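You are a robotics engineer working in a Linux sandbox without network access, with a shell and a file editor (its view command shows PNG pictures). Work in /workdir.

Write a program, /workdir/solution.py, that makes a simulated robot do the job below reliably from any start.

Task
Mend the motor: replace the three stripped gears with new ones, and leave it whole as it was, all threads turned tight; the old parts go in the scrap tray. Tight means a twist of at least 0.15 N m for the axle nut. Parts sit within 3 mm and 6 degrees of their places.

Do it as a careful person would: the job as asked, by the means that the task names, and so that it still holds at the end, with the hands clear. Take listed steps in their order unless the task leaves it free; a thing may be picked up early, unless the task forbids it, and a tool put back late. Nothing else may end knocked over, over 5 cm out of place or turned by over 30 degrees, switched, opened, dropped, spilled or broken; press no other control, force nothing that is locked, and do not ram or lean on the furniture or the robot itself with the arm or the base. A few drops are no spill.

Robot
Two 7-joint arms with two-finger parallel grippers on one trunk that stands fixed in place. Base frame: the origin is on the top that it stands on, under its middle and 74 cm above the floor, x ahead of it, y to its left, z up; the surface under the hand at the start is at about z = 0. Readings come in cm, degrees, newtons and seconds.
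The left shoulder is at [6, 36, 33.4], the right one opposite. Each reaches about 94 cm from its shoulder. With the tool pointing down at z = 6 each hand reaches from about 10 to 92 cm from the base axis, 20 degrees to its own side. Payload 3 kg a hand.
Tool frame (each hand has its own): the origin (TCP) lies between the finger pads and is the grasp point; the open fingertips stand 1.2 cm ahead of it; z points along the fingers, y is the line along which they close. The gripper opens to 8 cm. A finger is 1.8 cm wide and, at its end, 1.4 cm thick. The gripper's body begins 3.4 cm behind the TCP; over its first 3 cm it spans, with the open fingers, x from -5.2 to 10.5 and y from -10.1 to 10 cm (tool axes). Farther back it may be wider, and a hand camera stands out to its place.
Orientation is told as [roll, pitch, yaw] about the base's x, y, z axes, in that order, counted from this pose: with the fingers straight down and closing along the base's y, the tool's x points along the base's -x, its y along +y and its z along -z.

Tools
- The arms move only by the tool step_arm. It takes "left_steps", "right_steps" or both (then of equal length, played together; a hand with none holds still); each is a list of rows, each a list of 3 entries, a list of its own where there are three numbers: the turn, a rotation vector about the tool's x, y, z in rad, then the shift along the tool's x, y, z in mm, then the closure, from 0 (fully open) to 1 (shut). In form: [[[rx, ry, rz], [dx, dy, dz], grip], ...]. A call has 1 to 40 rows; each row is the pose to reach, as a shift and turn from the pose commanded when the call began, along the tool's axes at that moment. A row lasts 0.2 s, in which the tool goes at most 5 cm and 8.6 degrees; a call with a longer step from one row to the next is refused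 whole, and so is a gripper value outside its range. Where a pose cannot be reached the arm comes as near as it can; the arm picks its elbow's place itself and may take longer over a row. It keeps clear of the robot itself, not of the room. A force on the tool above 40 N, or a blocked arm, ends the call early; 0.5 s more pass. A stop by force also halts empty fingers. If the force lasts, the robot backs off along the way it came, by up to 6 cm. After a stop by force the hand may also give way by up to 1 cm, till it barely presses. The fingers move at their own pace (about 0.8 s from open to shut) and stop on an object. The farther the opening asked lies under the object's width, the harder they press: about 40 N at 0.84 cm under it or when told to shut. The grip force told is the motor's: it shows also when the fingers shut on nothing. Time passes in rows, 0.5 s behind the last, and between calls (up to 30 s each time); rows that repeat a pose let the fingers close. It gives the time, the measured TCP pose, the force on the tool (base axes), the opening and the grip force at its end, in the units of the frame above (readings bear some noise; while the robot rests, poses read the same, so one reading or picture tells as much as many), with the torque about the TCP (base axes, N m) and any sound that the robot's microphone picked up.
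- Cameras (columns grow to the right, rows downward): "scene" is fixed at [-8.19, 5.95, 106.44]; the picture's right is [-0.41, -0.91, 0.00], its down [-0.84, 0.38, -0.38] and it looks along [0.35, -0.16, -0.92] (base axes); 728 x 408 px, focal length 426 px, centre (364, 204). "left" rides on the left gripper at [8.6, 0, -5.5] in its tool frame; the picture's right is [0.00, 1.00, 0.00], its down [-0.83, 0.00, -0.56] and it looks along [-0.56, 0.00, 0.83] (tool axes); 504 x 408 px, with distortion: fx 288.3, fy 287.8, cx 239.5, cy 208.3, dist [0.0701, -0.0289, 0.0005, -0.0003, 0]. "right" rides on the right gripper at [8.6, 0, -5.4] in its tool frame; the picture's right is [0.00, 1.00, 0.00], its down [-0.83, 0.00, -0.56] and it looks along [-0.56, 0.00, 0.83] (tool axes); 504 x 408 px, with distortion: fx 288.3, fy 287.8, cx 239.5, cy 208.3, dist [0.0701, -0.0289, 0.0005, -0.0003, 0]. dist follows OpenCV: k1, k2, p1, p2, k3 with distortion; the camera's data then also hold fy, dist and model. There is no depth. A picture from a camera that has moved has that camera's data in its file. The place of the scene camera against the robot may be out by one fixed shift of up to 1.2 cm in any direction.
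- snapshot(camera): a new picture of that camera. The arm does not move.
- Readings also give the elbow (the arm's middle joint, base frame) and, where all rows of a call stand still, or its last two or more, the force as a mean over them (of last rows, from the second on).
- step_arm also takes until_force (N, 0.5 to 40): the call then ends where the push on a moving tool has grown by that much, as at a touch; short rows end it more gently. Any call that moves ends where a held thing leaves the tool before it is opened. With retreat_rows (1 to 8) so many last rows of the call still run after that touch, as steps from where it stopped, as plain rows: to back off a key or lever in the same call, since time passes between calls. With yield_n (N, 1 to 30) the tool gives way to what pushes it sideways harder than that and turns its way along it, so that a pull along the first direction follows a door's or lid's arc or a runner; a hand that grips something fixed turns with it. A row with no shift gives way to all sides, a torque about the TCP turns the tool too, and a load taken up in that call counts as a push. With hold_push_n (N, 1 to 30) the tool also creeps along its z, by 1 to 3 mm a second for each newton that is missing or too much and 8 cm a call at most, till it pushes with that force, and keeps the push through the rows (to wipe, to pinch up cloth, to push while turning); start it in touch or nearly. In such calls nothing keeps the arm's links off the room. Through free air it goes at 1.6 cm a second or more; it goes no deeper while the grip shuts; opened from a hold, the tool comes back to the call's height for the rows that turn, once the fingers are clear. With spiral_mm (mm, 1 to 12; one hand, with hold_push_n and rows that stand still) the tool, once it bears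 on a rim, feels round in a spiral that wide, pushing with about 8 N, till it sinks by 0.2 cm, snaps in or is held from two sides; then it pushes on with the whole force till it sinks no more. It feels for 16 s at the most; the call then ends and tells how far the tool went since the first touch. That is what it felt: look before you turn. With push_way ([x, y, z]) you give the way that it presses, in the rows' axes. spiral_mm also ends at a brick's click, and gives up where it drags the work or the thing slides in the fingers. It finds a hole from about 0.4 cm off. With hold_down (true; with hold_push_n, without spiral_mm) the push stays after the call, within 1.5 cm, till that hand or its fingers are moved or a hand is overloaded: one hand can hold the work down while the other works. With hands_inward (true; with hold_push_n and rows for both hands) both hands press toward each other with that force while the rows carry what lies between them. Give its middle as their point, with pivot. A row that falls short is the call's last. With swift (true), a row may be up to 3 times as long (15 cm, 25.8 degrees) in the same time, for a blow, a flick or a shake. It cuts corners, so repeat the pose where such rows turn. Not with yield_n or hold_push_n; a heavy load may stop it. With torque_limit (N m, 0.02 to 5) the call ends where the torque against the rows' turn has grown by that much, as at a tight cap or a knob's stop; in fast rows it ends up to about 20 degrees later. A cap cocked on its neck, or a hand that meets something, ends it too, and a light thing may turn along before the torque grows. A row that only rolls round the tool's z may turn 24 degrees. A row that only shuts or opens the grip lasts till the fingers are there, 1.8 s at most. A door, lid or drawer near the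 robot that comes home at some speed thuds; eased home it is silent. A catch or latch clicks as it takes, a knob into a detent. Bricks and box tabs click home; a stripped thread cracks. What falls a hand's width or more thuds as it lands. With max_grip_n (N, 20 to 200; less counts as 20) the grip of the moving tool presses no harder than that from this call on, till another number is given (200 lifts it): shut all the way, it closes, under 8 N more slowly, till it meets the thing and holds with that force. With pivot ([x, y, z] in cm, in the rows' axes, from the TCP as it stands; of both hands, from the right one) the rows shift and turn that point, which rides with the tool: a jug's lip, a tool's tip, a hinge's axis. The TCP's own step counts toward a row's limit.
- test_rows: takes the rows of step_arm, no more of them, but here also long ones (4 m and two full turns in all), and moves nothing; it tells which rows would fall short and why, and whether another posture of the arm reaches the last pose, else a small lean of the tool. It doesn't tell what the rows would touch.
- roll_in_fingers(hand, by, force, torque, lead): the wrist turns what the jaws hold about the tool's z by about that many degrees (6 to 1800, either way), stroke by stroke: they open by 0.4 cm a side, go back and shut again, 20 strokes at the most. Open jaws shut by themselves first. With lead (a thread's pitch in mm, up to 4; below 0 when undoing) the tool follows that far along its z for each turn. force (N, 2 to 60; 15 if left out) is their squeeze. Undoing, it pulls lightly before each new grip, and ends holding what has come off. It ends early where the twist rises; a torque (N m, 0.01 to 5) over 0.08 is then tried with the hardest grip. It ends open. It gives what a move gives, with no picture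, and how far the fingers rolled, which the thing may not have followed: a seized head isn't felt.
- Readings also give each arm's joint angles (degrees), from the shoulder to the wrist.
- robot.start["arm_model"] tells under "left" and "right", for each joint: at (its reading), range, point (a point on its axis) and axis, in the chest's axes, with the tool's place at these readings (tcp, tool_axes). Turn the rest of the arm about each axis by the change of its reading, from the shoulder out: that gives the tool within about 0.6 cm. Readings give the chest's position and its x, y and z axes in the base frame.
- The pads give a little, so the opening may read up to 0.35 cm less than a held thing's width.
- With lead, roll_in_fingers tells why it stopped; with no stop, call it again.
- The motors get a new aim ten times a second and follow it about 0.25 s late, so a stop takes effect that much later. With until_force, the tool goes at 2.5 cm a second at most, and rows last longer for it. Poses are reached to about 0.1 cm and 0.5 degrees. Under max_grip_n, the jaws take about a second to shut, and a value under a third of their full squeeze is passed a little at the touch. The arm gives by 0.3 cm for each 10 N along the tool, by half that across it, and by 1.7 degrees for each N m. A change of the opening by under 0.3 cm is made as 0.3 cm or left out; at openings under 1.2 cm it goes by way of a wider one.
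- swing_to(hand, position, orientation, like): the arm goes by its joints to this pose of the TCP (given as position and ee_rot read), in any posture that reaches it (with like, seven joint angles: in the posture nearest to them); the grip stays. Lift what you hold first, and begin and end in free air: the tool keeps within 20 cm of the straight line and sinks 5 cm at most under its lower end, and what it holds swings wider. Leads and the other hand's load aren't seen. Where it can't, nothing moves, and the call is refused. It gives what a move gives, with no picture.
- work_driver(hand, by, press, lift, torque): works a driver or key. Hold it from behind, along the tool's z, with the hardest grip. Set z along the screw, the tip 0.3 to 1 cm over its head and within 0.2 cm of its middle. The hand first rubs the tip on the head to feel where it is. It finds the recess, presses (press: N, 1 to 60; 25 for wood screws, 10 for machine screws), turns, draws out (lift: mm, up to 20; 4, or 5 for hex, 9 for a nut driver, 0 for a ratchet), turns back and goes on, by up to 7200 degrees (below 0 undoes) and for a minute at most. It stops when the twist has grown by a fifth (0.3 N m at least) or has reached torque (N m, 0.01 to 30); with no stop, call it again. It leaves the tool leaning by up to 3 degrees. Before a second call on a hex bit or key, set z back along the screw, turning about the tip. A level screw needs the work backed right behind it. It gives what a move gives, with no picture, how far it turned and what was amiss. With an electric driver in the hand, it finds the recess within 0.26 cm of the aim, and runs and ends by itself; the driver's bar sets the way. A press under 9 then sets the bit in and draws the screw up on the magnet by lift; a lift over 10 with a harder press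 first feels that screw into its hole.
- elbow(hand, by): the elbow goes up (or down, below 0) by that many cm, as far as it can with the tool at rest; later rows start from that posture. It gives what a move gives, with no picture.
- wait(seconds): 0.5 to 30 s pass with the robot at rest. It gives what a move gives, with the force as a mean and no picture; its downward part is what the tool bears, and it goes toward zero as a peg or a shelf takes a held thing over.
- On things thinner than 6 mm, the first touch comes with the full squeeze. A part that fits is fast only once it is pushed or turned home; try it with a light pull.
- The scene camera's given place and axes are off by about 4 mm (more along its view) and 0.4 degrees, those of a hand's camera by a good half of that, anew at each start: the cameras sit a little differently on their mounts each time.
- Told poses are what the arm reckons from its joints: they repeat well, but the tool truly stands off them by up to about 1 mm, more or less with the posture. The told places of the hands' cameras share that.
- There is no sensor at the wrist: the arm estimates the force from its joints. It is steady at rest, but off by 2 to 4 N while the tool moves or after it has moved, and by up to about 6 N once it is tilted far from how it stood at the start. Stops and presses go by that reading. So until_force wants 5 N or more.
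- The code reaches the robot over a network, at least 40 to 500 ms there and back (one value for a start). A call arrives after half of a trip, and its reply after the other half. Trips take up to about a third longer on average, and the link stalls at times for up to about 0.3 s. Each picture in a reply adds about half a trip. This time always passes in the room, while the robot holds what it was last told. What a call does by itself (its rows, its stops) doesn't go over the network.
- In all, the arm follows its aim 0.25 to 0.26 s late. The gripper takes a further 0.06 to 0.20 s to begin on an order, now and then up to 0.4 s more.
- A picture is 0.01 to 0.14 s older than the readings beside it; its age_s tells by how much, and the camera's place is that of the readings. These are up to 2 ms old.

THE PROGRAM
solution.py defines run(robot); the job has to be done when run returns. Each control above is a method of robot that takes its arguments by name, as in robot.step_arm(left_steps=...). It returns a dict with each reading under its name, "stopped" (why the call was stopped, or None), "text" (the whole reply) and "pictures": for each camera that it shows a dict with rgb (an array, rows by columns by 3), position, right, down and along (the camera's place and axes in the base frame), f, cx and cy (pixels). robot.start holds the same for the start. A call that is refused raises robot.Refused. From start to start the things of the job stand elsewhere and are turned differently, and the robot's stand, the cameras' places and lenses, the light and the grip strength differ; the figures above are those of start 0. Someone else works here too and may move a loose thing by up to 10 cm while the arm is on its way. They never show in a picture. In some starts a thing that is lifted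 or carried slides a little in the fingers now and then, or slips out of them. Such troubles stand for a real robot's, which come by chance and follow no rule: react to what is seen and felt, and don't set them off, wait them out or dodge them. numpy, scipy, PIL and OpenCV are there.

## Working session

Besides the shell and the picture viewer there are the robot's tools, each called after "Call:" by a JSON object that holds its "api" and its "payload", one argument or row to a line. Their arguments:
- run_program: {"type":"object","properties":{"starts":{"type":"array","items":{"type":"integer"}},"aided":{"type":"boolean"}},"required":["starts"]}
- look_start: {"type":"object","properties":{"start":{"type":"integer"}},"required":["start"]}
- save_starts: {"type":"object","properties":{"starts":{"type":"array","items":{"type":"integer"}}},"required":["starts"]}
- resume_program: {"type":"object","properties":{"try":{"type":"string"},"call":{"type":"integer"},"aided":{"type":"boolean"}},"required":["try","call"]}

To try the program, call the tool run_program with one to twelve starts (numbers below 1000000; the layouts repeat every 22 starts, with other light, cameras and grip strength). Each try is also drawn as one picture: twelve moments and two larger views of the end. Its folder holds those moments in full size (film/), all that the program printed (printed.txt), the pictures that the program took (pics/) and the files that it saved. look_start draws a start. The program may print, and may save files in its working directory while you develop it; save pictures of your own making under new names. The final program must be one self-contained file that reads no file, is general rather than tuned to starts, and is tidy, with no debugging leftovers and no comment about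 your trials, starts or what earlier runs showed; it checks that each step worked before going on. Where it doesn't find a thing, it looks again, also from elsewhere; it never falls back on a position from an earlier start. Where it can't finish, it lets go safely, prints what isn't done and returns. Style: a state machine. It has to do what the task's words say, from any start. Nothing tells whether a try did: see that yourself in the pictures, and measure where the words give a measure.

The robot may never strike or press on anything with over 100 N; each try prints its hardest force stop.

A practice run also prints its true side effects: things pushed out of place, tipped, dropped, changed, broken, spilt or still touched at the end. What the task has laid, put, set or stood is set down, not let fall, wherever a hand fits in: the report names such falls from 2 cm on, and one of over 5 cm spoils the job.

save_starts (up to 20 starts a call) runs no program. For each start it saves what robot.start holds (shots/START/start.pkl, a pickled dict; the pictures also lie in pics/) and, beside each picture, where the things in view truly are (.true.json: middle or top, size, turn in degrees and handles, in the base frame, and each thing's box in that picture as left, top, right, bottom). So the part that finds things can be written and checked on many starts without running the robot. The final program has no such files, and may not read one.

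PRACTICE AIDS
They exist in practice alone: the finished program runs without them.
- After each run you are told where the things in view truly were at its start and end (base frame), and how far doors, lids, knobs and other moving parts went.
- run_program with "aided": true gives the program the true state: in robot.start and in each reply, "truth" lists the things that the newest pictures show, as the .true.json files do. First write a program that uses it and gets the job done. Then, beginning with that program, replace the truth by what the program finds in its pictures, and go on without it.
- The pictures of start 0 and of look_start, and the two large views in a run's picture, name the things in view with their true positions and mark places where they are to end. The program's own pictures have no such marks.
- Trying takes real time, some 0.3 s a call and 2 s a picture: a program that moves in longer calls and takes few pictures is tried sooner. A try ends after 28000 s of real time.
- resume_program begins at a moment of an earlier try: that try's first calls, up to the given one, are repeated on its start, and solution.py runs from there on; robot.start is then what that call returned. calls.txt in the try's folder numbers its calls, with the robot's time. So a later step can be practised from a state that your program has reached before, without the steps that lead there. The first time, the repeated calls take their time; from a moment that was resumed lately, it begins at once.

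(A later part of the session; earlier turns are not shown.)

```bash
cd /workdir && cat src/c_eyes.py && cat dev/stub_eyes.py
```

```text
# ---------------------------------------------------------------- edge models

def circle(radius, z, centre=(0, 0), count=None):
    """Points on an edge, each with the edge's direction there."""
    count = count or int(np.clip(24 * radius, 16, 90))
    angles = np.arange(count) * 360 / count
    return np.c_[centre + radius * heading(angles), np.full(count, z), heading(angles + 90), np.zeros(count)]


def segment(start, end, count):
    start, change = np.array(start, float), np.subtract(end, start)
    points = start + np.outer((np.arange(count) + 0.5) / count, change)
    return np.c_[points, np.tile(change / np.linalg.norm(change), (count, 1))]


def around(count, *edges):
    """The edges, mirrored about the x axis and repeated evenly round the z axis."""
    edges = np.vstack(edges)
    edges = np.vstack([edges, edges * [1, -1, 1, 1, -1, 1]]).reshape(-1, 3)
    turns = Rotation.from_euler('z', np.arange(count) * 360 / count, degrees=True).as_matrix()
    return np.vstack([(edges @ turn.T).reshape(-1, 6) for turn in turns])


@dataclass(frozen=True)
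class Shape:
    rings: np.ndarray           # edges that look the same at any yaw
    marks: np.ndarray = None    # edges that tell the yaw
    period: float = 360.0
    solids: tuple = ()          # cylinders (radius, bottom, top) that hide edges

    @property
    def edges(self):
        return self.rings if self.marks is None else np.vstack([self.rings, self.marks])


# ---------------------------------------------------------------- pictures

def sample(image, pixels):
    flat = pixels.reshape(-1, 2).astype(np.float32)
    padded = np.resize(flat, (len(flat) // 1000 + 1, 1000, 2))
    values = cv2.remap(image, padded, None, cv2.INTER_LINEAR, borderMode=cv2.BORDER_REPLICATE)
    return values.reshape(-1, *image.shape[2:])[:len(flat)].reshape(pixels.shape[:-1] + image.shape[2:])


def edge_field(image, blur):
    """For each pixel, a vector at twice the gradient's angle, of length near 1 on a clear edge."""
    smooth = cv2.GaussianBlur(image, (0, 0), blur)
    level = cv2.GaussianBlur(image.mean(2), (0, 0), 2 * blur)[..., None] + 25
    across, down = (cv2.Sobel(smooth, cv2.CV_32F, *order) * blur / (8 * level) for order in ((1, 0), (0, 1)))
    field = np.dstack([(across ** 2 - down ** 2).mean(2), 2 * (across * down).mean(2)])
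    return field / (np.linalg.norm(field, axis=2, keepdims=True) + 0.03 ** 2)


class View:
    """A picture from a hand's camera."""

    def __init__(self, arm):
        picture = arm.robot.snapshot(camera=arm.name)['pictures'][arm.name]
        self.arm, self.hand, self.opening = arm, frame(arm.pose), arm.width
        self.image = picture['rgb'].astype(np.float32)
        self.told = np.eye(4)
        self.told[:3] = np.transpose([picture[key] for key in ('right', 'down', 'along', 'position')])
        self.focus = np.array([picture['f'], picture.get('fy', picture['f'])])
        self.centre = np.array([picture['cx'], picture['cy']])
        self.lens = picture.get('dist', np.zeros(5))
        self.fields = {}

    @property
    def camera(self):
        return self.told @ frame(self.arm.mount)

    def pixels(self, points):
        camera = self.camera
        seen = (points - camera[:3, 3]) @ camera[:3, :3]
        x, y = np.moveaxis(np.clip(seen[..., :2] / np.maximum(seen[..., 2:], 0.1), -1.2, 1.2), -1, 0)
        k1, k2, p1, p2, k3 = self.lens
        r2 = x * x + y * y
        gain = 1 + r2 * (k1 + r2 * (k2 + r2 * k3))
        return self.centre + self.focus * np.stack([x * gain + 2 * p1 * x * y + p2 * (r2 + 2 * x * x),
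                                                    y * gain + 2 * p2 * x * y + p1 * (r2 + 2 * y * y)], -1)

    def scale(self, point):
        """Pixels to the cm at that point."""
        return self.focus[0] / np.linalg.norm(point[:3] - self.camera[:3, 3])

    def within(self, pixels, border=3):
        return np.all((pixels > border) & (pixels < np.array(self.image.shape[1::-1]) - 1 - border), -1)

    def shows(self, points, solids=()):
        """Which points lie in the picture and behind neither the fingers nor a (pose, cylinder)."""
        eye = self.camera[:3, 3]
        in_hand = carried(np.linalg.inv(self.hand), np.vstack([eye, points]))
        depth = np.linspace(-1.2, 3.3, 16)
        share = (depth - in_hand[0, 2]) / np.minimum(in_hand[1:, 2:] - in_hand[0, 2], -0.01)
        x, y = (in_hand[0, k] + share * (in_hand[1:, k, None] - in_hand[0, k]) for k in (0, 1))
        flare = np.maximum(depth - 0.8, 0)
        outward = abs(y) - self.opening / 2
        hidden = ((share < 1) & (abs(x) < 1.05 + 0.2 * flare) & (outward > 0.3 * flare - 0.15)
                  & (outward < 1.6 + 0.9 * flare)).any(1)
        rays = (eye - points) / np.linalg.norm(eye - points, axis=1, keepdims=True)
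        along = points[:, None] + rays[:, None] * np.geomspace(0.12, 14, 40)[:, None]
        for pose, (radius, bottom, top) in solids:
            inside = carried(np.linalg.inv(frame(pose)), along)
            hidden |= ((distance(inside, [0, 0]) < radius) & (inside[..., 2] > bottom) & (inside[..., 2] < top)).any(1)
        return self.within(self.pixels(points)) & ~hidden

    def visible(self, edges, shape, pose, solids=()):
        return edges[self.shows(carried(frame(pose), edges[:, :3]), [(pose, s) for s in shape.solids] + list(solids))]

    def trace(self, edges, pose, shifts=0.0):
        """The edges' pixels and normals in the picture."""
        matrix = frame(pose)
        points = carried(matrix, edges[:, :3]) + shifts
        pixels = self.pixels(points)
        tangents = self.pixels(points + 0.01 * edges[:, 3:] @ matrix[:3, :3].T) - pixels
        normals = tangents[..., ::-1] * [1, -1]
        return pixels, normals / (np.linalg.norm(normals, axis=-1, keepdims=True) + 1e-9)

    def match(self, edges, pose, shifts=0.0, blur=1.0):
        """How well the edges lie on the picture's, up to 1, for each shift of the pose."""
        if blur not in self.fields:
            self.fields[blur] = edge_field(self.image, blur)
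        pixels, normals = self.trace(edges, pose, shifts)
        field, (x, y) = sample(self.fields[blur], pixels), np.moveaxis(normals, -1, 0)
        agreement = (field[..., 0] * (x * x - y * y) + field[..., 1] * 2 * x * y) * self.within(pixels)
        return agreement.sum(-1) / max(len(edges), 1)

    def nearest_edges(self, pixels, normals, reach):
        """How far along each normal the picture's edge lies, and how clear it is."""
        steps = np.arange(-reach - 2, reach + 2.1, 0.5)
        lines = pixels[:, None] + steps[:, None] * normals[:, None]
        sideways = normals[:, None, ::-1] * [1, -1]
        colours = sum(sample(self.image, lines + k * sideways) for k in (-0.7, 0, 0.7)) / 3
        slopes = np.linalg.norm(ndimage.gaussian_filter1d(colours, 1.3, axis=1, order=1), axis=2)
        peaks = (slopes >= np.roll(slopes, 1, 1)) & (slopes >= np.roll(slopes, -1, 1)) & (abs(steps) <= reach)
        clarity = peaks * slopes / (slopes + 0.04 * (colours.mean((1, 2))[:, None] + 25))
        best = np.clip((clarity * np.exp(-0.5 * (steps / reach) ** 2)).argmax(1), 1, len(steps) - 2)
        before, peak, after = (slopes[np.arange(len(best)), best + k] for k in (-1, 0, 1))
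        offsets = steps[best] + 0.25 * (after - before) / np.maximum(2 * peak - before - after, 1e-3)
        return offsets, clarity[np.arange(len(best)), best] ** 2


# ---------------------------------------------------------------- fitting models to pictures

MOUNT_SPREAD = np.array([0.25, 0.25, 0.25, 0.3, 0.3, 0.3])


def refine(views, shape, pose, spread, solids=(), reaches=(3, 2, 2, 1.5), calibrate=False):
    """Moves a model onto the pictures' edges, within the given spread of each of its six numbers.
    With calibrate, the camera's place on its mount is found along with it."""
    arm = views[0].arm
    spread = np.r_[spread, MOUNT_SPREAD if calibrate else []]
    values = np.r_[pose, arm.mount]
    expected = np.r_[pose, np.zeros(6)][:len(spread)]
    seen = [view.visible(shape.edges, shape, pose, solids) for view in views]

    def traces(values):
        arm.mount = values[6:]
        return [view.trace(edges, values[:6]) for view, edges in zip(views, seen)]

    if min(map(len, seen)) < 10:
        return pose
    for reach in reaches:
        now = traces(values)
        offsets, clarity = np.hstack([view.nearest_edges(*trace, reach) for view, trace in zip(views, now)])
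        pixels, normals = np.concatenate(now, 1)
        slopes = np.transpose([((np.concatenate(traces(values + 0.01 * unit), 1)[0] - pixels) * normals).sum(1) * 100
                               for unit in np.eye(12)[:len(spread)]]) * spread
        change, away = np.zeros(len(spread)), (values[:len(spread)] - expected) / spread
        for _ in range(5):
            weights = clarity / (1 + ((offsets - slopes @ change) / (0.3 * reach)) ** 2)
            change = np.linalg.solve(slopes.T * weights @ slopes + np.eye(len(spread)), slopes.T * weights @ offsets - away)
        values[:len(spread)] += change * spread
    arm.mount = values[6:]
    return values[:6]
class View:
    def __init__(self, robot, arm):
        r = robot.snapshot(camera=arm.name); self.truth = r['truth']; self.hand = arm.pose.copy()
    def things(self, name): return [t for t in self.truth if t['name'] == name]
NAMES = {'axle nut': 'axle nut', 'spacer': 'axle spacer', 'hub shell': 'hub shell', 'retaining plate': 'retaining plate', 'stripped gear': 'stripped gear', 'new gear': 'planet gear'}
def true_poses(view, kind):
    out = []
    for t in view.things(NAMES[kind.name]):
        c = np.array(t['centre'], float); yaw = t['yaw']
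        if kind is PLATE: c[:2] -= 0.92 * heading(yaw - 90); yaw -= 90
        out.append(np.array([c[0], c[1], c[2] - kind.height / 2, t['tilt'] if t['tilt'] > 8 else 0, 0, yaw]))
    return out
def find_parts(view, kind): return true_poses(view, kind)
def measure(view, kind, guess, reach=2.0):
    c = [p for p in true_poses(view, kind) if np.linalg.norm(p[:3] - guess[:3]) < reach]
    return min(c, key=lambda p: np.linalg.norm(p[:3] - guess[:3])) if c else None
def find_tray(view):
    for t in view.things('scrap tray'): return pose_at(t['centre'], 0, t['yaw'])
def find_leaflet(view):
    for t in view.things('hub motor leaflet'): return pose_at(np.array(t['centre'][:2]) - 9.65 * heading(t['yaw'] + 90), 0, t['yaw'] + 90)
def bench_room(view, motor):
    def room(xy):
        d = xy[..., 1] - motor[1]
        return np.min([abs(d) - 22, 72 - xy[..., 0], xy[..., 0] - 33, np.hypot(np.maximum(np.where(d > 0, 42 - d, d + 41), 0), np.maximum(xy[..., 0] - np.where(d > 0, 45, 51), 0)), 60 - abs(d)], 0)
    return room
```

```bash
cd /workdir && cat src/d_job.py
```

```text
# ---------------------------------------------------------------- the job

CRUISE = AXLE_TOP + 3.3      # height of the TCP that clears the axle with a small part in hand
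LOOKOUT = 40.0               # height of the TCP for a wide view
TOOTH = 360 / GEAR_TEETH
PERIODS = {NUT: 60, SPACER: 360, SHELL: 360, PLATE: 120, OLD_GEAR: TOOTH, NEW_GEAR: TOOTH}


@dataclass(eq=False)
class Part:
    kind: Kind
    pin: int = None             # which of the three pins a gear belongs on
    home: np.ndarray = None     # its pose in the motor
    pose: np.ndarray = None     # where it was last known to be
    in_motor: bool = True


def grip_pose(kind, pose, yaw, lean):
    """The hand's pose on an upright part."""
    height = kind.grip_height + (0 if kind.lean else 0.25 * np.sin(np.radians(lean)))
    return pose_at(pose[:2] + (0.12 * heading(yaw) if kind.lean else 0), pose[2] + height, yaw, lean)


class Job:
    """A state machine: each state is a method that returns the next one."""

    def __init__(self, robot):
        self.robot = robot
        self.arms = {name: Arm(robot, name) for name in SIDES}
        self.arm = self.arms['left']
        self.nut, self.spacer, self.shell, self.plate = (Part(k) for k in (NUT, SPACER, SHELL, PLATE))
        self.old = [Part(OLD_GEAR, pin) for pin in range(3)]
        self.new = [Part(NEW_GEAR, pin, in_motor=False) for pin in range(3)]
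        covers = [self.nut, self.spacer, self.shell, self.plate]
        self.parts = covers + self.old + self.new
        self.moves = ([(part, self.set_aside) for part in covers] + [(part, self.scrap) for part in self.old]
                      + [(part, self.fit) for part in self.new + covers[::-1]])
        self.axle = self.leaflet = self.tray = self.held = None
        self.setbacks = 0

    def run(self):
        state = self.survey
        while state:
            print('STATE', state.__name__, self.moves[0][0].kind.name if self.moves else '')
            try:
                state = state()
            except Setback as setback:
                print(f'{state.__name__}: {setback}')
                self.setbacks += 1
                if self.setbacks > 4: return
                if isinstance(setback, Slipped): self.held = None
                state = self.recover

    @property
    def part(self):
        return self.moves[0][0]

    def look(self):
        return View(self.robot, self.arm)

    # ------------------------------------------------ getting about

    def obstacles(self, but=None):
        things = [table_top, post([2, 0], 6, 12), post([-1, 0], 3, 90), *[post(xy, 9, 45) for xy in SHOULDERS.values()]]
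        if self.leaflet is not None:
            things.append(leaflet_wedge(self.leaflet))
        if self.tray is not None:
            things.append(tray_walls(self.tray))
        if self.axle is not None:
            things += [post(self.axle, 7, 11.2 if self.shell.in_motor else SUN_TOP), post(self.axle, 1.7, AXLE_TOP)]
        return things + [post(part.pose, part.kind.radius, part.pose[2] + part.kind.height) for part in self.parts
                         if part is not but and part.pose is not None and not part.in_motor]

    def outline(self, opening=None):
        """Points on the hand and on what it holds."""
        points = hand_points(self.arm.width if opening is None else opening)
        if self.held is None:
            return points
        rim = np.c_[self.part.kind.radius * heading(np.arange(0, 360, 30)), np.zeros(12)]
        return np.vstack([points, carried(self.held, rim)])

    def routes(self, goal):
        """Clear ways to a pose, the best first: up, across by one corner at most, and down."""
        start, points = self.arm.pose, self.outline()
        obstacles = self.obstacles(but=self.part if self.moves else None)
        wanted = np.minimum(2.0, clearances(obstacles, points, [start, goal]) - 0.1)
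        middle = (start + goal) / 2
        across = heading(bearing(goal - start) + 90) * min(1.0, distance(start, goal) / 30)
        found = []
        for height in max(start[2], goal[2]) + np.array([0, 3, 6, 9, 12, 16, 20, 26]):
            for aside in (0, 4, -4, 8, -8, 13, -13):
                corner = at_height(middle + np.r_[aside * across, 0, 0, 0, 0], height)
                path = [at_height(start, height), corner, at_height(goal, height), goal]
                line = line_through([start, *path], step=1.5, turn=8)
                if np.all(clearances(obstacles, points, line) >= wanted):
                    found.append((height + 0.3 * abs(aside) + 3 * cramp(self.arm, line), path))
        return [path for _, path in sorted(found, key=lambda route: route[0])]

    def travel(self, choices, step=3.5):
        """Goes to the first of the (pose, pose beyond) pairs that can be reached; returns the latter."""
        for pose, beyond in choices:
            for path in self.routes(pose)[:3]:
                if self.arm.can_follow([*path, beyond]):
                    self.arm.move(*path, step=step)
                    return beyond
        raise Setback('no way leads there')

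    def look_from(self, xy, yaw, z=LOOKOUT):
        poses = [pose_at(xy, z, turned) for turned in self.arm.yaws(np.array(xy), yaw)]
        self.travel([(pose, pose) for pose in poses])
        return self.look()

    def ranked(self, poses, points, above):
        """The poses with enough room for the hand, the most comfortable first."""
        obstacles = self.obstacles(but=self.part)
        costs = []
        for pose in poses:
            line = [raised(pose, by) for by in np.linspace(0, above, 4)]
            room = clearances(obstacles, points, line).min()
            twist = abs(pose[5] - bearing(pose[:2] - self.arm.shoulder) + 45 * self.arm.side)
            if room > 0.3:
                costs.append((4 * max(0, 2.5 - room) + 2 * cramp(self.arm, line) + twist / 120 + abs(pose[4]) / 8, pose))
        return [pose for _, pose in sorted(costs, key=lambda entry: entry[0])]

    def motor_grips(self, part):
        """The hand's poses on a part that sits in the motor, the best first."""
        kind, home = part.kind, part.home
        if part.pin is not None:
            wishes = [bearing(home[:2] - self.axle) + off for off in (0, 10, -10, 20, -20)]
        elif kind is PLATE:
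            wishes = sorted(wrap(home[5] + 60 + np.array([0, 120, 240])), key=abs)
        else:
            wishes = -self.arm.side * np.array([120, 150, 180, 90])
        return [grip_pose(kind, home, yaw, kind.lean) for wish in wishes for yaw in self.arm.yaws(home, wish)]

    def bench_grips(self, part, leans):
        kind, pose = part.kind, part.pose
        if kind is PLATE:
            yaws = self.arm.yaws(pose, pose[5] + 60, 120)
        elif kind is SHELL:
            yaws = self.arm.yaws(pose, pose[5] + self.motor_grips(part)[0][5] - part.home[5], 360)
        else:
            yaws = self.arm.yaws(pose, pose[5], 60 if kind is NUT else 15)
        poses = [grip_pose(kind, pose, yaw, lean) for lean in leans for yaw in yaws]
        return self.ranked(poses, hand_points(kind.width + 1.4), above=6)

    # ------------------------------------------------ states

    def survey(self):
        self.arms['right'].rest()
        self.arm.move(at_height(self.arm.pose, LOOKOUT))
        self.arm.move(pose_at([38, 0], LOOKOUT, -60), pose_at([26, 0], LOOKOUT, -180))
        view = self.look()
        self.axle = find_parts(view, SHELL)[0][:2]
        if distance(self.axle, SHOULDERS['left']) < 31:
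            self.arm.move(pose_at([40, 10], LOOKOUT, 0))
            self.arm.rest()
            self.arm = self.arms['right']
            self.arm.move(pose_at([40, -20], LOOKOUT + 4, 0), pose_at([36, 0], LOOKOUT, 0))
        side = self.arm.side
        self.leaflet = pose_at(self.axle + [18, 0], 0, 0)
        view = self.look_from(self.axle + [13, 0], 180)
        self.tray = find_tray(view)
        for part, pose in zip(self.new, sorted(find_parts(view, NEW_GEAR), key=lambda p: distance(p, self.axle))):
            part.pose = pose
        self.room = bench_room(self.look_from(self.axle + [24, 38 * side], 0), self.axle)
        self.leaflet = find_leaflet(self.look_from(self.axle + [14, 0], 0))
        for yaw, z in ((-30, 23), (-210, 23), (-120, CRUISE)):
            view = self.look_from(self.axle, yaw * side, z)
        self.shell.home = measure(view, SHELL, pose_at(self.axle, SHELL.seat))
        self.axle = self.shell.home[:2]
        for part in (self.nut, self.spacer):
            part.home = pose_at(self.axle, part.kind.seat)
        self.kept_free = self.parking(self.shell)[0][0]
        print('  . SPOT kept', self.kept_free)
        return self.next_move

    def parking(self, part):
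        """Spots on the free table for a part, each with a yaw of the hand, the best first."""
        arm, kind = self.arm, part.kind
        obstacles = self.obstacles(but=part) + [lambda points: self.room(points) + 0.5 * points[..., 2]]
        grid = np.stack(np.meshgrid(np.arange(20, 70, 2.0), np.arange(-70, 71, 2.0)), -1).reshape(-1, 2)
        grid = grid[(self.room(grid) > kind.radius + 2) & (abs(distance(grid, arm.shoulder) - 46) < 14)]
        if self.shell.in_motor and part is not self.shell:
            grid = grid[distance(grid, self.kept_free) > SHELL.radius + kind.radius + 3]
        found = []
        for spot in grid:
            around = min(gap(np.r_[spot, 0.5]) for gap in obstacles[1:]) - kind.radius
            for turn in (-60, -30, 0, 30, 60) if kind.lean else (0, 45, 90):
                yaw = bearing(spot - arm.shoulder) - arm.side * turn
                hand = grip_pose(kind, pose_at(spot, 0), yaw, kind.lean)
                room = min(around, clearances(obstacles, hand_points(kind.width + 1.4), hand).min())
                if room > 1:
                    found.append((distance(spot, self.axle) + 6 * max(0, 3 - room) + 3 * cramp(arm, hand), spot, yaw))
        return [(spot, yaw) for _, spot, yaw in sorted(found, key=lambda entry: entry[0])]

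    def next_move(self):
        if not self.moves:
            return self.finish
        if self.part.in_motor:
            return self.reach_into_motor
        return self.reach_for_loose_part

    def inspect_gearing(self):
        view = self.look_from(self.axle + [2, 0], 180, CRUISE + 1)
        self.plate.home = measure(view, PLATE, pose_at(self.axle, PLATE.seat))
        for old, new in zip(self.old, self.new):
            pin = self.axle + PIN_CIRCLE * heading(self.plate.home[5] + 120 * old.pin)
            old.home = new.home = pose_at(pin, OLD_GEAR.seat, measure(view, OLD_GEAR, pose_at(pin, OLD_GEAR.seat))[5])
        return self.next_move

    def reach_into_motor(self):
        part = self.part
        if part.home is None:
            return self.inspect_gearing
        self.arm.opening = part.kind.width + (0.9 if part.kind is PLATE else 1.2)
        self.grip = self.travel([(at_height(grip, CRUISE), grip) for grip in self.motor_grips(part)])
        self.look()
        part.pose = part.home
        return self.grasp

    def reach_for_loose_part(self):
        part, kind = self.part, self.part.kind
        self.arm.opening = kind.width + 1.4
        if part.pose is None:
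            return self.search
        grips = self.bench_grips(part, [kind.lean])[:10] + ([] if kind.lean else self.bench_grips(part, [15, 30])[:6])
        grip = self.travel([(raised(grip, 6), grip) for grip in grips])
        seen = measure(self.look(), kind, part.pose, reach=12)
        if seen is None:
            part.pose = None
            return self.search
        moved = distance(seen, part.pose) > 1.5 or abs(wrap(seen[5] - part.pose[5], PERIODS[kind])) > 8
        part.pose = seen
        if moved:
            print('MOVED', seen)
            return self.reach_for_loose_part
        self.grip = grip_pose(kind, seen, grip[5], grip[4])
        return self.grasp

    def search(self):
        for xy, yaw in (([24, self.axle[1]], 180), ([24, self.axle[1]], 0), (self.axle + [32, 36 * self.arm.side], 0), (self.axle + [12, -20], 180), (self.axle + [25, 20], 180)):
            view = self.look_from(xy, yaw)
            known = [p.pose for p in self.parts if p.kind is self.part.kind and p is not self.part and p.pose is not None]
            for pose in find_parts(view, self.part.kind):
                if all(distance(pose, k) > 1.5 for k in known):
                    print('FOUND', pose)
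                    self.part.pose = pose
                    self.part.in_motor = False
                    return self.reach_for_loose_part
        raise Setback('not found')

    def grasp(self):
        arm, part = self.arm, self.part
        arm.move(raised(self.grip, 2.2), step=1.5)
        if arm.feel_to(self.grip, step=0.3) and arm.pose[2] > self.grip[2] + 0.25:
            raise Setback('the fingers met something')
        if part.kind is NUT and part.in_motor:
            return self.unscrew
        arm.set_opening(0)
        if abs(arm.width - part.kind.width) > 0.3:
            raise Setback('the fingers did not close on the part')
        return self.lift

    def unscrew(self):
        for _ in range(6):
            if 'come off' in self.arm.roll(-1080):
                self.part.pose = pose_at(self.axle, self.arm.pose[2] - NUT.grip_height)
                return self.lift
        raise Setback('the nut does not come off')

    def lift(self):
        arm, part = self.arm, self.part
        self.held = np.linalg.inv(frame(arm.pose)) @ frame(part.pose)
        clear = AXLE_TOP + 1.5 - part.pose[2] if part.in_motor else 5
        part.in_motor = False
        arm.move(raised(arm.pose, 2.5), step=0.5)
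        arm.move(raised(arm.pose, max(clear - 2.5, 0.5)), step=1.5)
        if part.kind is NUT and part.pose[2] > NUT.seat:
            arm.unwind()
        self.measure_held()
        if self.moves[0][1] == self.fit and abs(arm.pose[4] - part.kind.lean) > 5:
            return self.set_aside
        return self.moves[0][1]

    def measure_held(self):
        hand = frame(self.arm.pose)
        guess = pose_of(hand @ self.held)
        seen = measure(self.look(), self.part.kind, guess)
        if seen is None:
            raise Setback('the part is not seen in the fingers')
        self.held = np.linalg.inv(hand) @ frame(seen)

    def hand_for(self, pose, yaw_near):
        """The hand's pose that puts the held part at a pose."""
        return pose_of(frame(pose) @ np.linalg.inv(self.held), yaw_near)

    def hand_with_yaw(self, xy, z, yaw, period=None):
        """The hand's pose, at or near a yaw, that holds the part level at a place."""
        part_yaw = yaw + pose_of(self.held)[5]
        return self.hand_for(pose_at(xy, z, part_yaw), yaw)

    def put_down(self, pose):
        self.arm.move(raised(pose, 1.0), step=1.5)
        for _ in range(3):
            self.arm.feel_to(raised(pose, -0.5), step=0.12, force=6)
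            if self.arm.pose[2] < pose[2] + 0.3:
                break
        else:
            raise Setback('something lies in the way')
        self.let_go()

    def let_go(self, rise=6.0):
        arm, part = self.arm, self.part
        part.pose = pose_of(frame(arm.pose) @ self.held)
        self.held = None
        arm.set_opening(part.kind.width + (0.9 if part.kind is PLATE else 1.2))
        arm.move(raised(arm.pose, rise), step=1.5)

    def set_aside(self):
        arm, part, kind = self.arm, self.part, self.part.kind
        poses = [self.hand_with_yaw(spot, 0, yaw) for spot, yaw in self.parking(part)[:24:3]]
        print('  . SPOT', kind.name, poses[:1])
        choices = [(raised(pose, 6), pose) for pose in poses]
        self.put_down(self.travel(choices, step=2.5))
        self.look()
        if self.moves[0][1] == self.set_aside:
            self.moves.pop(0)
        return self.next_move

    def scrap(self):
        arm = self.arm
        for attempt in range(3):
            choices = []
            spots = [self.tray[:2] + a * heading(self.tray[5]) + b * heading(self.tray[5] + 90)
                     for a in np.linspace(-6.6, 6.6, 7) for b in (-3.1, 0, 3.1)]
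            spots = [s for s in spots if all(distance(s, o.pose) > 4.6 for o in self.old if o is not self.part and o.pose is not None)]
            poses = []
            for spot in sorted(spots, key=lambda s: -distance(s, arm.shoulder))[:5]:
                for yaw in arm.yaws(spot, 0, 15):
                    for lean in (0, 12, 24):
                        part_pose = pose_at(spot, TRAY_FLOOR + OLD_GEAR.radius * np.sin(np.radians(lean)), yaw, lean)
                        turn = frame(pose_at([0, 0], 0, pose_of(self.held)[5]))
                        poses.append(pose_of(frame(part_pose) @ turn @ np.linalg.inv(self.held), yaw))
            poses = self.ranked(poses, hand_points(5.4), 6)
            pose = self.travel([(raised(pose, 7), pose) for pose in poses[:20]])
            tray = find_tray(self.look())
            if tray is None or distance(tray, self.tray) < 0.8:
                break
            print('TRAY MOVED', tray)
            self.tray = tray
        self.put_down(pose)
        self.look()
        self.moves.pop(0)
        return self.next_move

    def fit(self):
        arm, part, kind = self.arm, self.part, self.part.kind
        hover = AXLE_TOP + 1.5 - kind.seat
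        if kind is SHELL:
            hover += 0.3
        def target(yaw):
            if kind in (NUT, SPACER):
                return self.hand_with_yaw(part.home, kind.seat, yaw)
            natural = yaw + pose_of(self.held)[5]
            return self.hand_for(pose_at(part.home, kind.seat, natural + wrap(part.home[5] - natural, PERIODS[kind])), yaw)
        goals = [target(grip[5]) for grip in self.motor_grips(part)]
        goal = self.travel([(raised(goal, hover), goal) for goal in goals], step=2.5)
        self.measure_held()
        goal = target(goal[5])
        entry = raised(goal, kind.entry - kind.seat)
        arm.move(raised(entry, 1.2), step=1.5)
        arm.move(raised(entry, 0.4), step=0.4)
        if kind is NUT:
            goal = raised(entry, -0.6)
        arm.feel_to(raised(entry, -0.6), step=0.1)
        if arm.pose[2] > entry[2] - 0.35:
            print('SPIRAL')
            arm.step([arm.pose] * 3, hold_push_n=8, spiral_mm=4)
        if kind is NUT:
            return self.screw_on
        arm.feel_to(pose_at(arm.pose, goal[2] - 0.1, goal[5], goal[4]), step=0.2)
        print('  . FIT short by', arm.pose[2] - goal[2])
        if arm.pose[2] - goal[2] > 0.3 and kind is not NEW_GEAR:
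            raise Setback('it does not go home')
        self.let_go(rise=CRUISE - arm.pose[2])
        seen = measure(self.look(), kind, part.home)
        if seen is not None and seen[2] > kind.seat + 0.25:
            print('NOT SEATED', seen)
        part.in_motor = True
        self.moves.pop(0)
        return self.next_move

    def screw_on(self):
        self.held = None
        for _ in range(6):
            if 'twist' in self.arm.roll(1080, torque=0.3):
                break
        self.arm.move(at_height(self.arm.pose, CRUISE), step=1.5)
        self.arm.unwind()
        self.look()
        self.nut.in_motor = True
        self.moves.pop(0)
        return self.next_move

    def recover(self):
        arm = self.arm
        self.look()
        if self.held is not None:
            arm.move(at_height(arm.pose, max(arm.pose[2], 26 if self.part.kind is SHELL else CRUISE)), step=1.5)
            return self.moves[0][1]
        arm.set_opening(5.4)
        arm.move(at_height(arm.pose, max(arm.pose[2], CRUISE)), step=1.5)
        if self.moves and not self.part.in_motor:
            return self.search
        return self.next_move

    def finish(self):
        self.look_from(self.axle + [9, 0], 180)
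        return None


def run(robot):
    Job(robot).run()
```

```bash
cd /workdir && cat dev/devwrap.py dev/pv.py dev/data.py dev/dims.py dev/lg.sh dev/tr.py dev/mont.py dev/mock.py; ls runs | tail -30; ls runs/023_start120 | head -100
```

```text
# ---- development wrapper
import pickle as _pk, time as _tm, sys as _sys, traceback as _tb
class _Log:
    def __init__(self, robot):
        self._r = robot; self.start = robot.start; self.Refused = robot.Refused; self.last = dict(robot.start); self.n = 0; self.k = 0; self.t0 = _tm.time()
    def __getattr__(self, name):
        f = getattr(self._r, name)
        def call(**kw):
            r = f(**kw); self.n += 1
            if name == 'test_rows':
                t = r['text']
                if 'every row' not in t: print('   test:', t[:150].replace('\n', ' '))
                return r
            self.last.update(r)
            if name == 'snapshot':
                cam = kw['camera']; p = dict(r['pictures'][cam]); p['truth'] = r.get('truth'); p['cam'] = cam
                if cam != 'scene':
                    p['tcp'] = self.last[cam + '_position']; p['ee'] = self.last[cam + '_ee_rot']; p['width'] = self.last[cam + '_grip_width']; p['squeeze'] = self.last[cam + '_grip_force']
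                fr = _sys._getframe(1); names = []
                while fr is not None:
                    names.append(fr.f_code.co_name); job = fr.f_locals.get('self') if fr.f_code.co_name == 'run' and 'self' in fr.f_locals else None
                    if job is not None: break
                    fr = fr.f_back
                p['state'] = names[-2] if len(names) > 1 else ''
                p['part'] = job.moves[0][0].kind.name if job is not None and job.moves else ''
                tag = f"s{self.k:03d}_{p['state']}_{p['part'].split(' ')[0]}"; self.k += 1
                rgb = p.pop('rgb'); _pk.dump(p, open(tag + '.pkl', 'wb')); cv2.imwrite(tag + '.png', rgb[..., ::-1])
                print('   pic', tag, f'(call {self.n})')
                return r
            hand = kw.get('hand') or ('left' if 'left_steps' in kw else 'right' if 'right_steps' in kw else None)
            msg = ' '.join(str(r[hand + '_' + k]).replace(' ', '') for k in ('position', 'ee_rot', 'force', 'grip_width', 'joint angles')) if hand else ''
            std = ('t:', 'chest', 'taken', 'head pan', 'stopped') + tuple(h + k for h in ('left', 'right') for k in ('_position', '_ee_rot', '_force:', '_mean', '_torque', '_grip_', '_joint', '_elbow', ' joints allow'))
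            extra = [l for l in r['text'].split('\n') if not l.startswith(std)]
            stop = (r['stopped'] or '').replace('the force on the tool changed by as much as was asked', 'touch').split('; the commanded')[0]
            print('  #', self.n, r.get('t'), f'r{_tm.time() - self.t0:.0f}', name if name != 'step_arm' else '', {k: v for k, v in kw.items() if 'steps' not in k and k not in ('hand', 'like', 'position', 'orientation')} or '', msg, 'STOP ' + stop if stop else '', extra or '')
            return r
        return call
_run = run
def run(robot):
    np.set_printoptions(precision=2, suppress=True, linewidth=200)
    t = _tm.time(); out = _sys.stdout; _sys.stdout = open('log.txt', 'w', buffering=1)
    try: _run(_Log(robot))
    except Exception: _tb.print_exc(file=_sys.stdout)
    print('real seconds', round(_tm.time() - t))
    _sys.stdout.close(); _sys.stdout = out
    lines = [l[:140] for l in open('log.txt').read().split('\n') if l and not l.startswith(('  #', '   pic', '   test', 'STATE', '  .'))]
    print('\n'.join(lines[-8:]))
"""perception test bench: builds head+arm+eyes into a namespace and wraps saved pictures as Views"""
import sys, types, numpy as np, cv2, glob
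sys.path.insert(0,'/workdir/dev')
from data import *; from mont import mont
S=types.ModuleType('S'); sys.modules['S']=S
exec(compile('\n\n'.join(open('/workdir/src/'+f).read() for f in ('a_head.py','b_arm.py','c_eyes.py')),'S','exec'),S.__dict__)
np.set_printoptions(precision=2,suppress=True,linewidth=200)
class FakeArm:
    def __init__(s,mount=None): s.mount=np.zeros(6) if mount is None else np.array(mount,float); s.robot=s
    def snapshot(s,camera): return {'pictures':{camera:s.p}}
    def view(s,p):
        s.p=p; s.name=p['cam']; s.pose=np.r_[p['tcp'],p['ee']]; s.width=p['width']; v=S.View(s); v.p=p; return v
def draw(v,edges,pose,half=None,out=500,centre=None,color=(0,255,255),im=None):
    px,n=v.trace(edges,pose)
    c=px.mean(0) if centre is None else v.pixels(np.array(centre,float)); half=half or 0.65*np.ptp(px,axis=0).max()+4; s=out/(2*half)
    M=np.array([[s,0,out/2-s*c[0]],[0,s,out/2-s*c[1]]])
    if im is None:
        im=cv2.warpAffine(v.p['rgb'][...,::-1].copy(),M,(out,out),flags=cv2.INTER_CUBIC); im=(255*(im/255.)**.7).astype('u1')
    for q,m in zip(px@M[:,:2].T+M[:,2],n):
        t=np.array([m[1],-m[0]])*2.5; cv2.line(im,tuple(((q-t)*16).astype(int)),tuple(((q+t)*16).astype(int)),color,1,cv2.LINE_AA,4)
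    return im
NAMES={'axle nut':'axle nut','spacer':'axle spacer','hub shell':'hub shell','retaining plate':'retaining plate','stripped gear':'stripped gear','new gear':'planet gear'}
def truths(p,kind):
    out=[]
    for t in p['truth']:
        if t['name']!=NAMES[kind.name]: continue
        c=np.array(t['centre'],float); yaw=t['yaw']
        if kind is S.PLATE: c[:2]-=0.92*S.heading(yaw-90); yaw-=90
        out.append(np.array([c[0],c[1],c[2]-kind.height/2,0,t['tilt'],yaw]))
    return out
import pickle, cv2, numpy as np, glob
def load(f):
    f=f[:-4] if f.endswith(('.png','.pkl')) else f
    p=pickle.load(open(f+'.pkl','rb')); p['rgb']=cv2.imread(f+'.png')[...,::-1].copy(); p['file']=f; return p
def pic(run,k): return load(glob.glob(f'/workdir/runs/{run}/s{k:03d}_*.pkl')[0])
def proj(p,P):
    Q=np.asarray(P,float)-np.array(p['position']); d=Q@np.array(p['along']); x=Q@np.array(p['right'])/d; y=Q@np.array(p['down'])/d
    k1,k2,p1,p2,k3=p['dist']; r=x*x+y*y; g=1+k1*r+k2*r*r
    return np.stack([p['cx']+p['f']*(x*g+2*p1*x*y+p2*(r+2*x*x)),p['cy']+p['fy']*(y*g+p1*(r+2*y*y)+2*p2*x*y)],-1)
def crop(p,P,half,out=660,gamma=0.7):
    u,v=proj(p,P); s=out/(2*half)
    M=np.array([[s,0,out/2-s*u],[0,s,out/2-s*v]])
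    im=cv2.warpAffine(p['rgb'][...,::-1].copy(),M,(out,out),flags=cv2.INTER_CUBIC)
    return (255*(im/255.)**gamma).astype('u1'),M
def thing(p,name,near=None):
    c=[t for t in p['truth'] if t['name']==name]
    if near is not None: c.sort(key=lambda t:np.linalg.norm(np.array(t['centre'])-near))
    return c[0] if c else None
import sys; sys.path.insert(0,'dev')
from pv import *
C,seg,around=S.circle,S.segment,S.around
def shell(q):
    return S.Shape(np.vstack([C(q[0],q[1]),C(q[2],q[3]),C(q[4],q[5]),C(q[6],8.0),C(q[7],8.0)]),around(18,C(q[8],q[1],(q[9],0),8)[:4]),20,((6.05,0,6.25),(6.85,5.25,5.4),(1.62,6,7.9)))
def nut(q):
    c=q[0]; a=c*S.heading(30)*np.cos(np.pi/6)
    return S.Shape(np.vstack([C(q[1],1.2,count=24),C(q[2],q[3]),]),around(6,seg([c,0,1.2],[*a,1.2],3),seg([c,0,q[4]],[c,0,1.2],2),seg([c,0,q[4]],[*a,q[4]],2)),60,((.88,0,1.12),))
def spacer(q):
    return S.Shape(np.vstack([C(q[0],1.3),C(q[1],1.3,count=24),C(q[0],0)]),None,360,((q[0]-.02,0,1.22),))
def plate(q):
    tip=C(q[3],q[2],(3.375,0),20)[:5]
    return S.Shape(np.vstack([C(q[0],1.4),C(q[1],1.4,count=24)]),around(3,tip,C(q[4],q[2],(3.375,0),12)[:6],seg([1.1,q[5],q[2]],[3.45,q[6],q[2]],8)),120,((q[0]-.02,0,1.32),))
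def gear(q):
    return S.Shape(np.vstack([C(r,1.2,count=24) for r in q[:4]]),around(27,seg([1.88,q[4],1.2],[2.15,q[5],1.2],2)),360/27,((1.8,0,1.12),))
Q={'shell':(shell,[6.93,5.5,6.1,6.35,5.92,6.58,1.71,.63,.16,6.57]),'nut':(nut,[1.04,.6,1.25,.15,.25]),'spacer':(spacer,[1.07,.64]),'plate':(plate,[1.42,.64,.3,.85,.42,1.25,.85]),'gear':(gear,[.4,.62,.92,1.1,.145,.06])}
ARM={}
def closed():
    s=shell(Q['shell'][1]); up=lambda e,z:e+[0,0,z,0,0,0]
    return S.Shape(np.vstack([s.rings[:-16],C(1.07,8.0),C(1.25,9.45)]),s.marks,20,s.solids+((1.03,8,9.3),(1.2,9.35,9.42),(0.9,9.3,10.45),(0.55,10,10.8)))
def arm(run):
    if run not in ARM:
        a=FakeArm(); vs=[a.view(pic(run,k)) for k in (4,5,6)]; T=truths(vs[0].p,S.SHELL)[0]
        a.motor=S.refine(vs,closed(),T,[1,1,.01,.01,.01,1],reaches=(6,4,3,2,2,1.5),calibrate=True); ARM[run]=a
    return ARM[run]
def coarse(v,sh,T,yaws=(0,)):
    g=np.arange(-.4,.41,.05); sf=np.stack(np.meshgrid(g,g,[0]),-1).reshape(-1,1,3); best=(-9,)
    for y in yaws:
        P=T+[0,0,0,0,0,y]; m=v.match(v.visible(sh.edges,sh,P),P,sf)
        if m.max()>best[0]: best=(m.max(),P+np.r_[sf[m.argmax(),0],0,0,0])
    return best[1]
def tune(name,items,yaws=(0,)):
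    f,q=Q[name]; q=np.array(q,float); items=[[v,coarse(v,f(q),T,yaws),T] for v,T in items]
    for it in range(5):
        A=np.eye(len(q))*30; b=np.zeros(len(q)); sh=f(q)
        for itm in items:
            v=itm[0]; P=itm[1]=S.refine([v],sh,itm[1],[1,1,.005,.05,.05,3],reaches=(2,1.5))
            m=v.shows(S.carried(S.frame(P),sh.edges[:,:3]),[(P,s) for s in sh.solids]); px,n=v.trace(sh.edges[m],P); o,c=v.nearest_edges(px,n,2.5 if it<2 else 1.5)
            J=np.transpose([((v.trace(f(q+1e-4*u).edges[m],P)[0]-px)*n).sum(1)*1e4 for u in np.eye(len(q))]); w=c/(1+(o/.7)**2)
            A+=J.T*w@J; b+=J.T*w@o
        q+=np.linalg.solve(A,b)
    print(name,q.round(3)); sh=f(q)
    for v,P,T in items: print('  ',v.p['file'][17:],(P-T)[[0,1,5]],round(v.match(v.visible(sh.edges,sh,P),P),2))
    return [draw(v,v.visible(sh.edges,sh,P),P,out=400) for v,P,T in items]
def items(kind,spec,dyaw=0):
    out=[]
    for run,k in spec:
        v=arm(run).view(pic(run,k)); T=min(truths(v.p,kind),key=lambda t:S.distance(t,v.p['tcp'])); T[5]+=dyaw; out.append((v,T))
    return out
if __name__=='__main__':
    A,B,D='023_start120','023_start100','023_start107'
    ims=tune('shell',items(S.SHELL,[(A,15),(B,15),(D,15),(A,14),(A,50)]))
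    ims+=tune('nut',items(S.NUT,[(A,9),(B,9),(D,9),(A,8),(D,8)],30))
    ims+=tune('spacer',items(S.SPACER,[(A,12),(B,12),(A,54),(A,11),(D,11)]))
    ims+=tune('plate',items(S.PLATE,[(A,20),(B,19),(A,46),(A,18),(D,18)]))
    ims+=tune('gear',items(S.NEW_GEAR,[(A,33),(A,37),(A,34),(A,35),(A,39)]),np.arange(-7,7,1))
    mont(ims,'v/a.png',5)
#!/bin/bash
# lg.sh run from to
awk -v a=$2 -v b=$3 '/^  # /{n=$2} n>=a && n<=b' runs/$1/log.txt | sed "s/{'until_force': \([0-9]*\)}/uf\1/; s/stopped in row//; s/ (left hand)//; s/ (right hand)//; s/np.float64//g" | cut -c1-${4:-170}
import sys,glob,pickle
d=sys.argv[1]; names=sys.argv[2:]
for f in sorted(glob.glob(d+'/s*.pkl')):
    p=pickle.load(open(f,'rb'))
    print(f.split('/')[-1][:-4], [ (t['name'][:6],[round(x,2) for x in t['centre']],round(t.get('yaw',0),1),round(t.get('tilt',0),1)) for t in (p['truth'] or []) if any(n in t['name'] for n in names)])
import sys, cv2, numpy as np
def mont(files, out, cols=3, scale=1.0, crop=None):
    ims=[cv2.imread(f) if isinstance(f,str) else f for f in files]
    if crop: ims=[i[crop[1]:crop[3],crop[0]:crop[2]] for i in ims]
    if scale!=1: ims=[cv2.resize(i,None,fx=scale,fy=scale,interpolation=cv2.INTER_CUBIC if scale>1 else cv2.INTER_AREA) for i in ims]
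    h=max(i.shape[0] for i in ims); w=max(i.shape[1] for i in ims)
    rows=(len(ims)+cols-1)//cols
    M=np.zeros((rows*h,cols*w,3),np.uint8)
    for k,i in enumerate(ims):
        i=i.copy()
        if isinstance(files[k],str): cv2.putText(i,files[k].split('/')[-1][:-4],(3,12),0,0.4,(0,255,255),1)
        M[k//cols*h:k//cols*h+i.shape[0],k%cols*w:k%cols*w+i.shape[1]]=i
    cv2.imwrite(out,M)
if __name__=='__main__':
    mont(sys.argv[4:],sys.argv[1],int(sys.argv[2]),float(sys.argv[3]))
"""A perfect toy robot with the truth, for catching errors in the job's logic."""
import sys, os, numpy as np, pickle, json, glob
sys.path.insert(0,'/workdir'); os.makedirs('/tmp/mock',exist_ok=True); os.chdir('/tmp/mock')
import solution as S
from scipy.spatial.transform import Rotation as Rot
class Refused(Exception): pass
class Mock:
    Refused=Refused
    def __init__(s,m,tray,gears,leaf):
        s.pose={'left':np.array([50,0,38,0,0,0.]),'right':np.array([42,-46,36,0,0,0.])}; s.w={'left':8.,'right':8.}; s.held=None; s.t=0
        P=S.pose_at; c=np.array([15,m])
        s.things=[['axle nut',S.NUT,P(c,14.3,-90)],['axle spacer',S.SPACER,P(c,13,-90)],['hub shell',S.SHELL,P(c,5,-90)],['retaining plate',S.PLATE,P(c,9.6,-180)]]
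        s.things+=[['stripped gear',S.OLD_GEAR,P(c+3.375*S.heading(a),8.3,a)] for a in(180,60,-60)]+[['planet gear',S.NEW_GEAR,P(g,2.3,g[2])] for g in gears]
        s.fixed=[dict(name='scrap tray',centre=list(tray[:2])+[1.5],yaw=tray[2]),dict(name='hub motor leaflet',centre=list(leaf[:2])+[13],yaw=leaf[2])]
        s.start=s.reply()
    def reply(s,stopped=None):
        r=dict(stopped=stopped,text='',t=s.t)
        for h,p in s.pose.items():
            j7=S.SIDES[h]*(p[5]-S.bearing(p[:2]-S.SHOULDERS[h]))
            r.update({h+'_position':p[:3].round(2).tolist(),h+'_ee_rot':S.wrap(p[3:]).round(1).tolist(),h+'_force':[0,0,0],h+'_torque':[0,0,0],h+'_grip_width':s.w[h],h+'_grip_force':39 if s.held and s.held[2]==h else 0,h+'_joint angles':[0]*6+[round(j7)]})
        return r
    def close(s,h):
        H=S.frame(s.pose[h])
        t=min(s.things,key=lambda t:np.linalg.norm(t[2][:3]+[0,0,t[1].grip_height]-H[:3,3]))
        if np.linalg.norm(t[2][:3]+[0,0,t[1].grip_height]-H[:3,3])<0.8: s.held=(t,np.linalg.inv(H)@S.frame(t[2]),h); s.w[h]=t[1].width
        else: s.w[h]=0.
    def step_arm(s,until_force=None,**kw):
        h='left' if 'left_steps' in kw else 'right'; H=S.frame(s.pose[h]); rows=kw[h+'_steps']; assert 1<=len(rows)<=40
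        for r,d,g in rows:
            D=np.eye(4); D[:3,:3]=Rot.from_rotvec(np.array(r)*S.TOOL_AXES).as_matrix(); D[:3,3]=np.array(d)/10*S.TOOL_AXES
            new=S.pose_of(H@D,s.pose[h][5]); assert np.linalg.norm(new[:3]-s.pose[h][:3])<5 and np.linalg.norm(new[3:]-s.pose[h][3:])<8.7
            s.pose[h]=new; s.t+=0.2
            if g==1 and not s.held: s.close(h)
            if g<1:
                s.w[h]=round(8*(1-g),2)
                if s.held and s.held[2]==h: s.held[0][2][3:5]=0; s.held=None
            if s.held and s.held[2]==h:
                s.held[0][2]=S.pose_of(S.frame(new)@s.held[1])
                if until_force and s.held[0][2][2]<0.01: return s.reply('touch')
        return s.reply()
    def test_rows(s,**kw): return dict(text='every row is in reach')
    def swing_to(s,hand,position,orientation,like=None): s.pose[hand]=np.r_[position,orientation]; return s.reply()
    def wait(s,seconds): return s.reply()
    def elbow(s,hand,by): return s.reply()
    def roll_in_fingers(s,hand,by,**kw):
        if by<0: s.close(hand); s.pose[hand][2]+=1.5; return s.reply('it has come off its thread and is still held')
        s.held=None; s.things[0][2][2]=14.3; s.w[hand]=3.3; s.pose[hand][2]=15.8; return s.reply('the twist at the wrist rose to the torque asked for')
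    def snapshot(s,camera):
        T=list(s.fixed)
        for n,k,p in s.things:
            c=p[:3]+[0,0,k.height/2]; yaw=p[5]
            if k is S.PLATE: c[:2]+=0.92*S.heading(yaw); yaw+=90
            T.append(dict(name=n,centre=c.tolist(),yaw=yaw,tilt=0))
        return dict(truth=T,pictures={camera:dict(rgb=np.zeros((4,4,3),'u1'))},stopped=None,text='')
L={0:(-8,(23.6,16.8,-75),[(25.6,-20.7,-96),(24.8,-28.2,-65),(24,-35.6,-34)],(44,-8,-90)),
12:(2,(22.1,25.6,-116),[(25.3,-13.2,-115),(22.1,-20,-84),(18.9,-26.7,-53)],(45.1,2.6,-93)),
10:(12,(25,32.9,-92),[(20.5,-3.2,-80),(21.8,-10.6,-49),(23.2,-18,-18)],(43.3,12.2,-90))}
if __name__=='__main__':
  for k in map(int,sys.argv[1:]):
    m=Mock(*L[k]); S.run(m); os.replace('log.txt',f'log{k}.txt')
    for t in m.things: print(t[0],t[2].round(1))
012_start0
013_start4
014_start4
015_start4
016_start4
017_start4
018_start4
019_start10
020_start0
020_start10
020_start12
021_start0
021_start10
021_start12
022_start100
022_start101
022_start102
022_start103
022_start104
022_start105
022_start106
022_start107
022_start108
022_start109
022_start118
022_start120
023_start100
023_start101
023_start107
023_start120
calls.txt
film
film.png
log.txt
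pics
printed.txt
s000_survey_axle.pkl
s000_survey_axle.png
s001_survey_axle.pkl
s001_survey_axle.png
s002_survey_axle.pkl
s002_survey_axle.png
s003_survey_axle.pkl
s003_survey_axle.png
s004_survey_axle.pkl
s004_survey_axle.png
s005_survey_axle.pkl
s005_survey_axle.png
s006_survey_axle.pkl
s006_survey_axle.png
s007_reach_into_motor_axle.pkl
s007_reach_into_motor_axle.png
s008_lift_axle.pkl
s008_lift_axle.png
s009_set_aside_axle.pkl
s009_set_aside_axle.png
s010_reach_into_motor_spacer.pkl
s010_reach_into_motor_spacer.png
s011_lift_spacer.pkl
s011_lift_spacer.png
s012_set_aside_spacer.pkl
s012_set_aside_spacer.png
s013_reach_into_motor_hub.pkl
s013_reach_into_motor_hub.png
s014_lift_hub.pkl
s014_lift_hub.png
s015_set_aside_hub.pkl
s015_set_aside_hub.png
s016_inspect_gearing_retaining.pkl
s016_inspect_gearing_retaining.png
s017_reach_into_motor_retaining.pkl
s017_reach_into_motor_retaining.png
s018_lift_retaining.pkl
s018_lift_retaining.png
s019_recover_retaining.pkl
s019_recover_retaining.png
s020_set_aside_retaining.pkl
s020_set_aside_retaining.png
s021_reach_into_motor_stripped.pkl
s021_reach_into_motor_stripped.png
s022_lift_stripped.pkl
s022_lift_stripped.png
s023_scrap_stripped.pkl
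s023_scrap_stripped.png
s024_scrap_stripped.pkl
s024_scrap_stripped.png
s025_reach_into_motor_stripped.pkl
s025_reach_into_motor_stripped.png
s026_lift_stripped.pkl
s026_lift_stripped.png
s027_scrap_stripped.pkl
s027_scrap_stripped.png
s028_scrap_stripped.pkl
s028_scrap_stripped.png
s029_reach_into_motor_stripped.pkl
s029_reach_into_motor_stripped.png
s030_lift_stripped.pkl
s030_lift_stripped.png
s031_scrap_stripped.pkl
s031_scrap_stripped.png
s032_scrap_stripped.pkl
s032_scrap_stripped.png
s033_reach_for_loose_part_new.pkl
s033_reach_for_loose_part_new.png
s034_lift_new.pkl
s034_lift_new.png
s035_fit_new.pkl
s035_fit_new.png
s036_fit_new.pkl
s036_fit_new.png
s037_reach_for_loose_part_new.pkl
s037_reach_for_loose_part_new.png
s038_lift_new.pkl
s038_lift_new.png
s039_fit_new.pkl
s039_fit_new.png
s040_fit_new.pkl
s040_fit_new.png
s041_reach_for_loose_part_new.pkl
s041_reach_for_loose_part_new.png
s042_lift_new.pkl
s042_lift_new.png
s043_recover_new.pkl
s043_recover_new.png
s044_fit_new.pkl
s044_fit_new.png
s045_fit_new.pkl
s045_fit_new.png
s046_reach_for_loose_part_retaining.pkl
s046_reach_for_loose_part_retaining.png
```

```bash
cd /workdir && python dev/mont.py v/a.png 4 0.9 runs/022_start100/s00[0-6]*.png runs/022_start109/s000*.png runs/022_start103/s00[0-3]*.png && python dev/mont.py v/b.png 4 0.9 runs/022_start10[124578]/s000*.png runs/022_start10[124578]/s002*.png
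```

```text
(no output)
```

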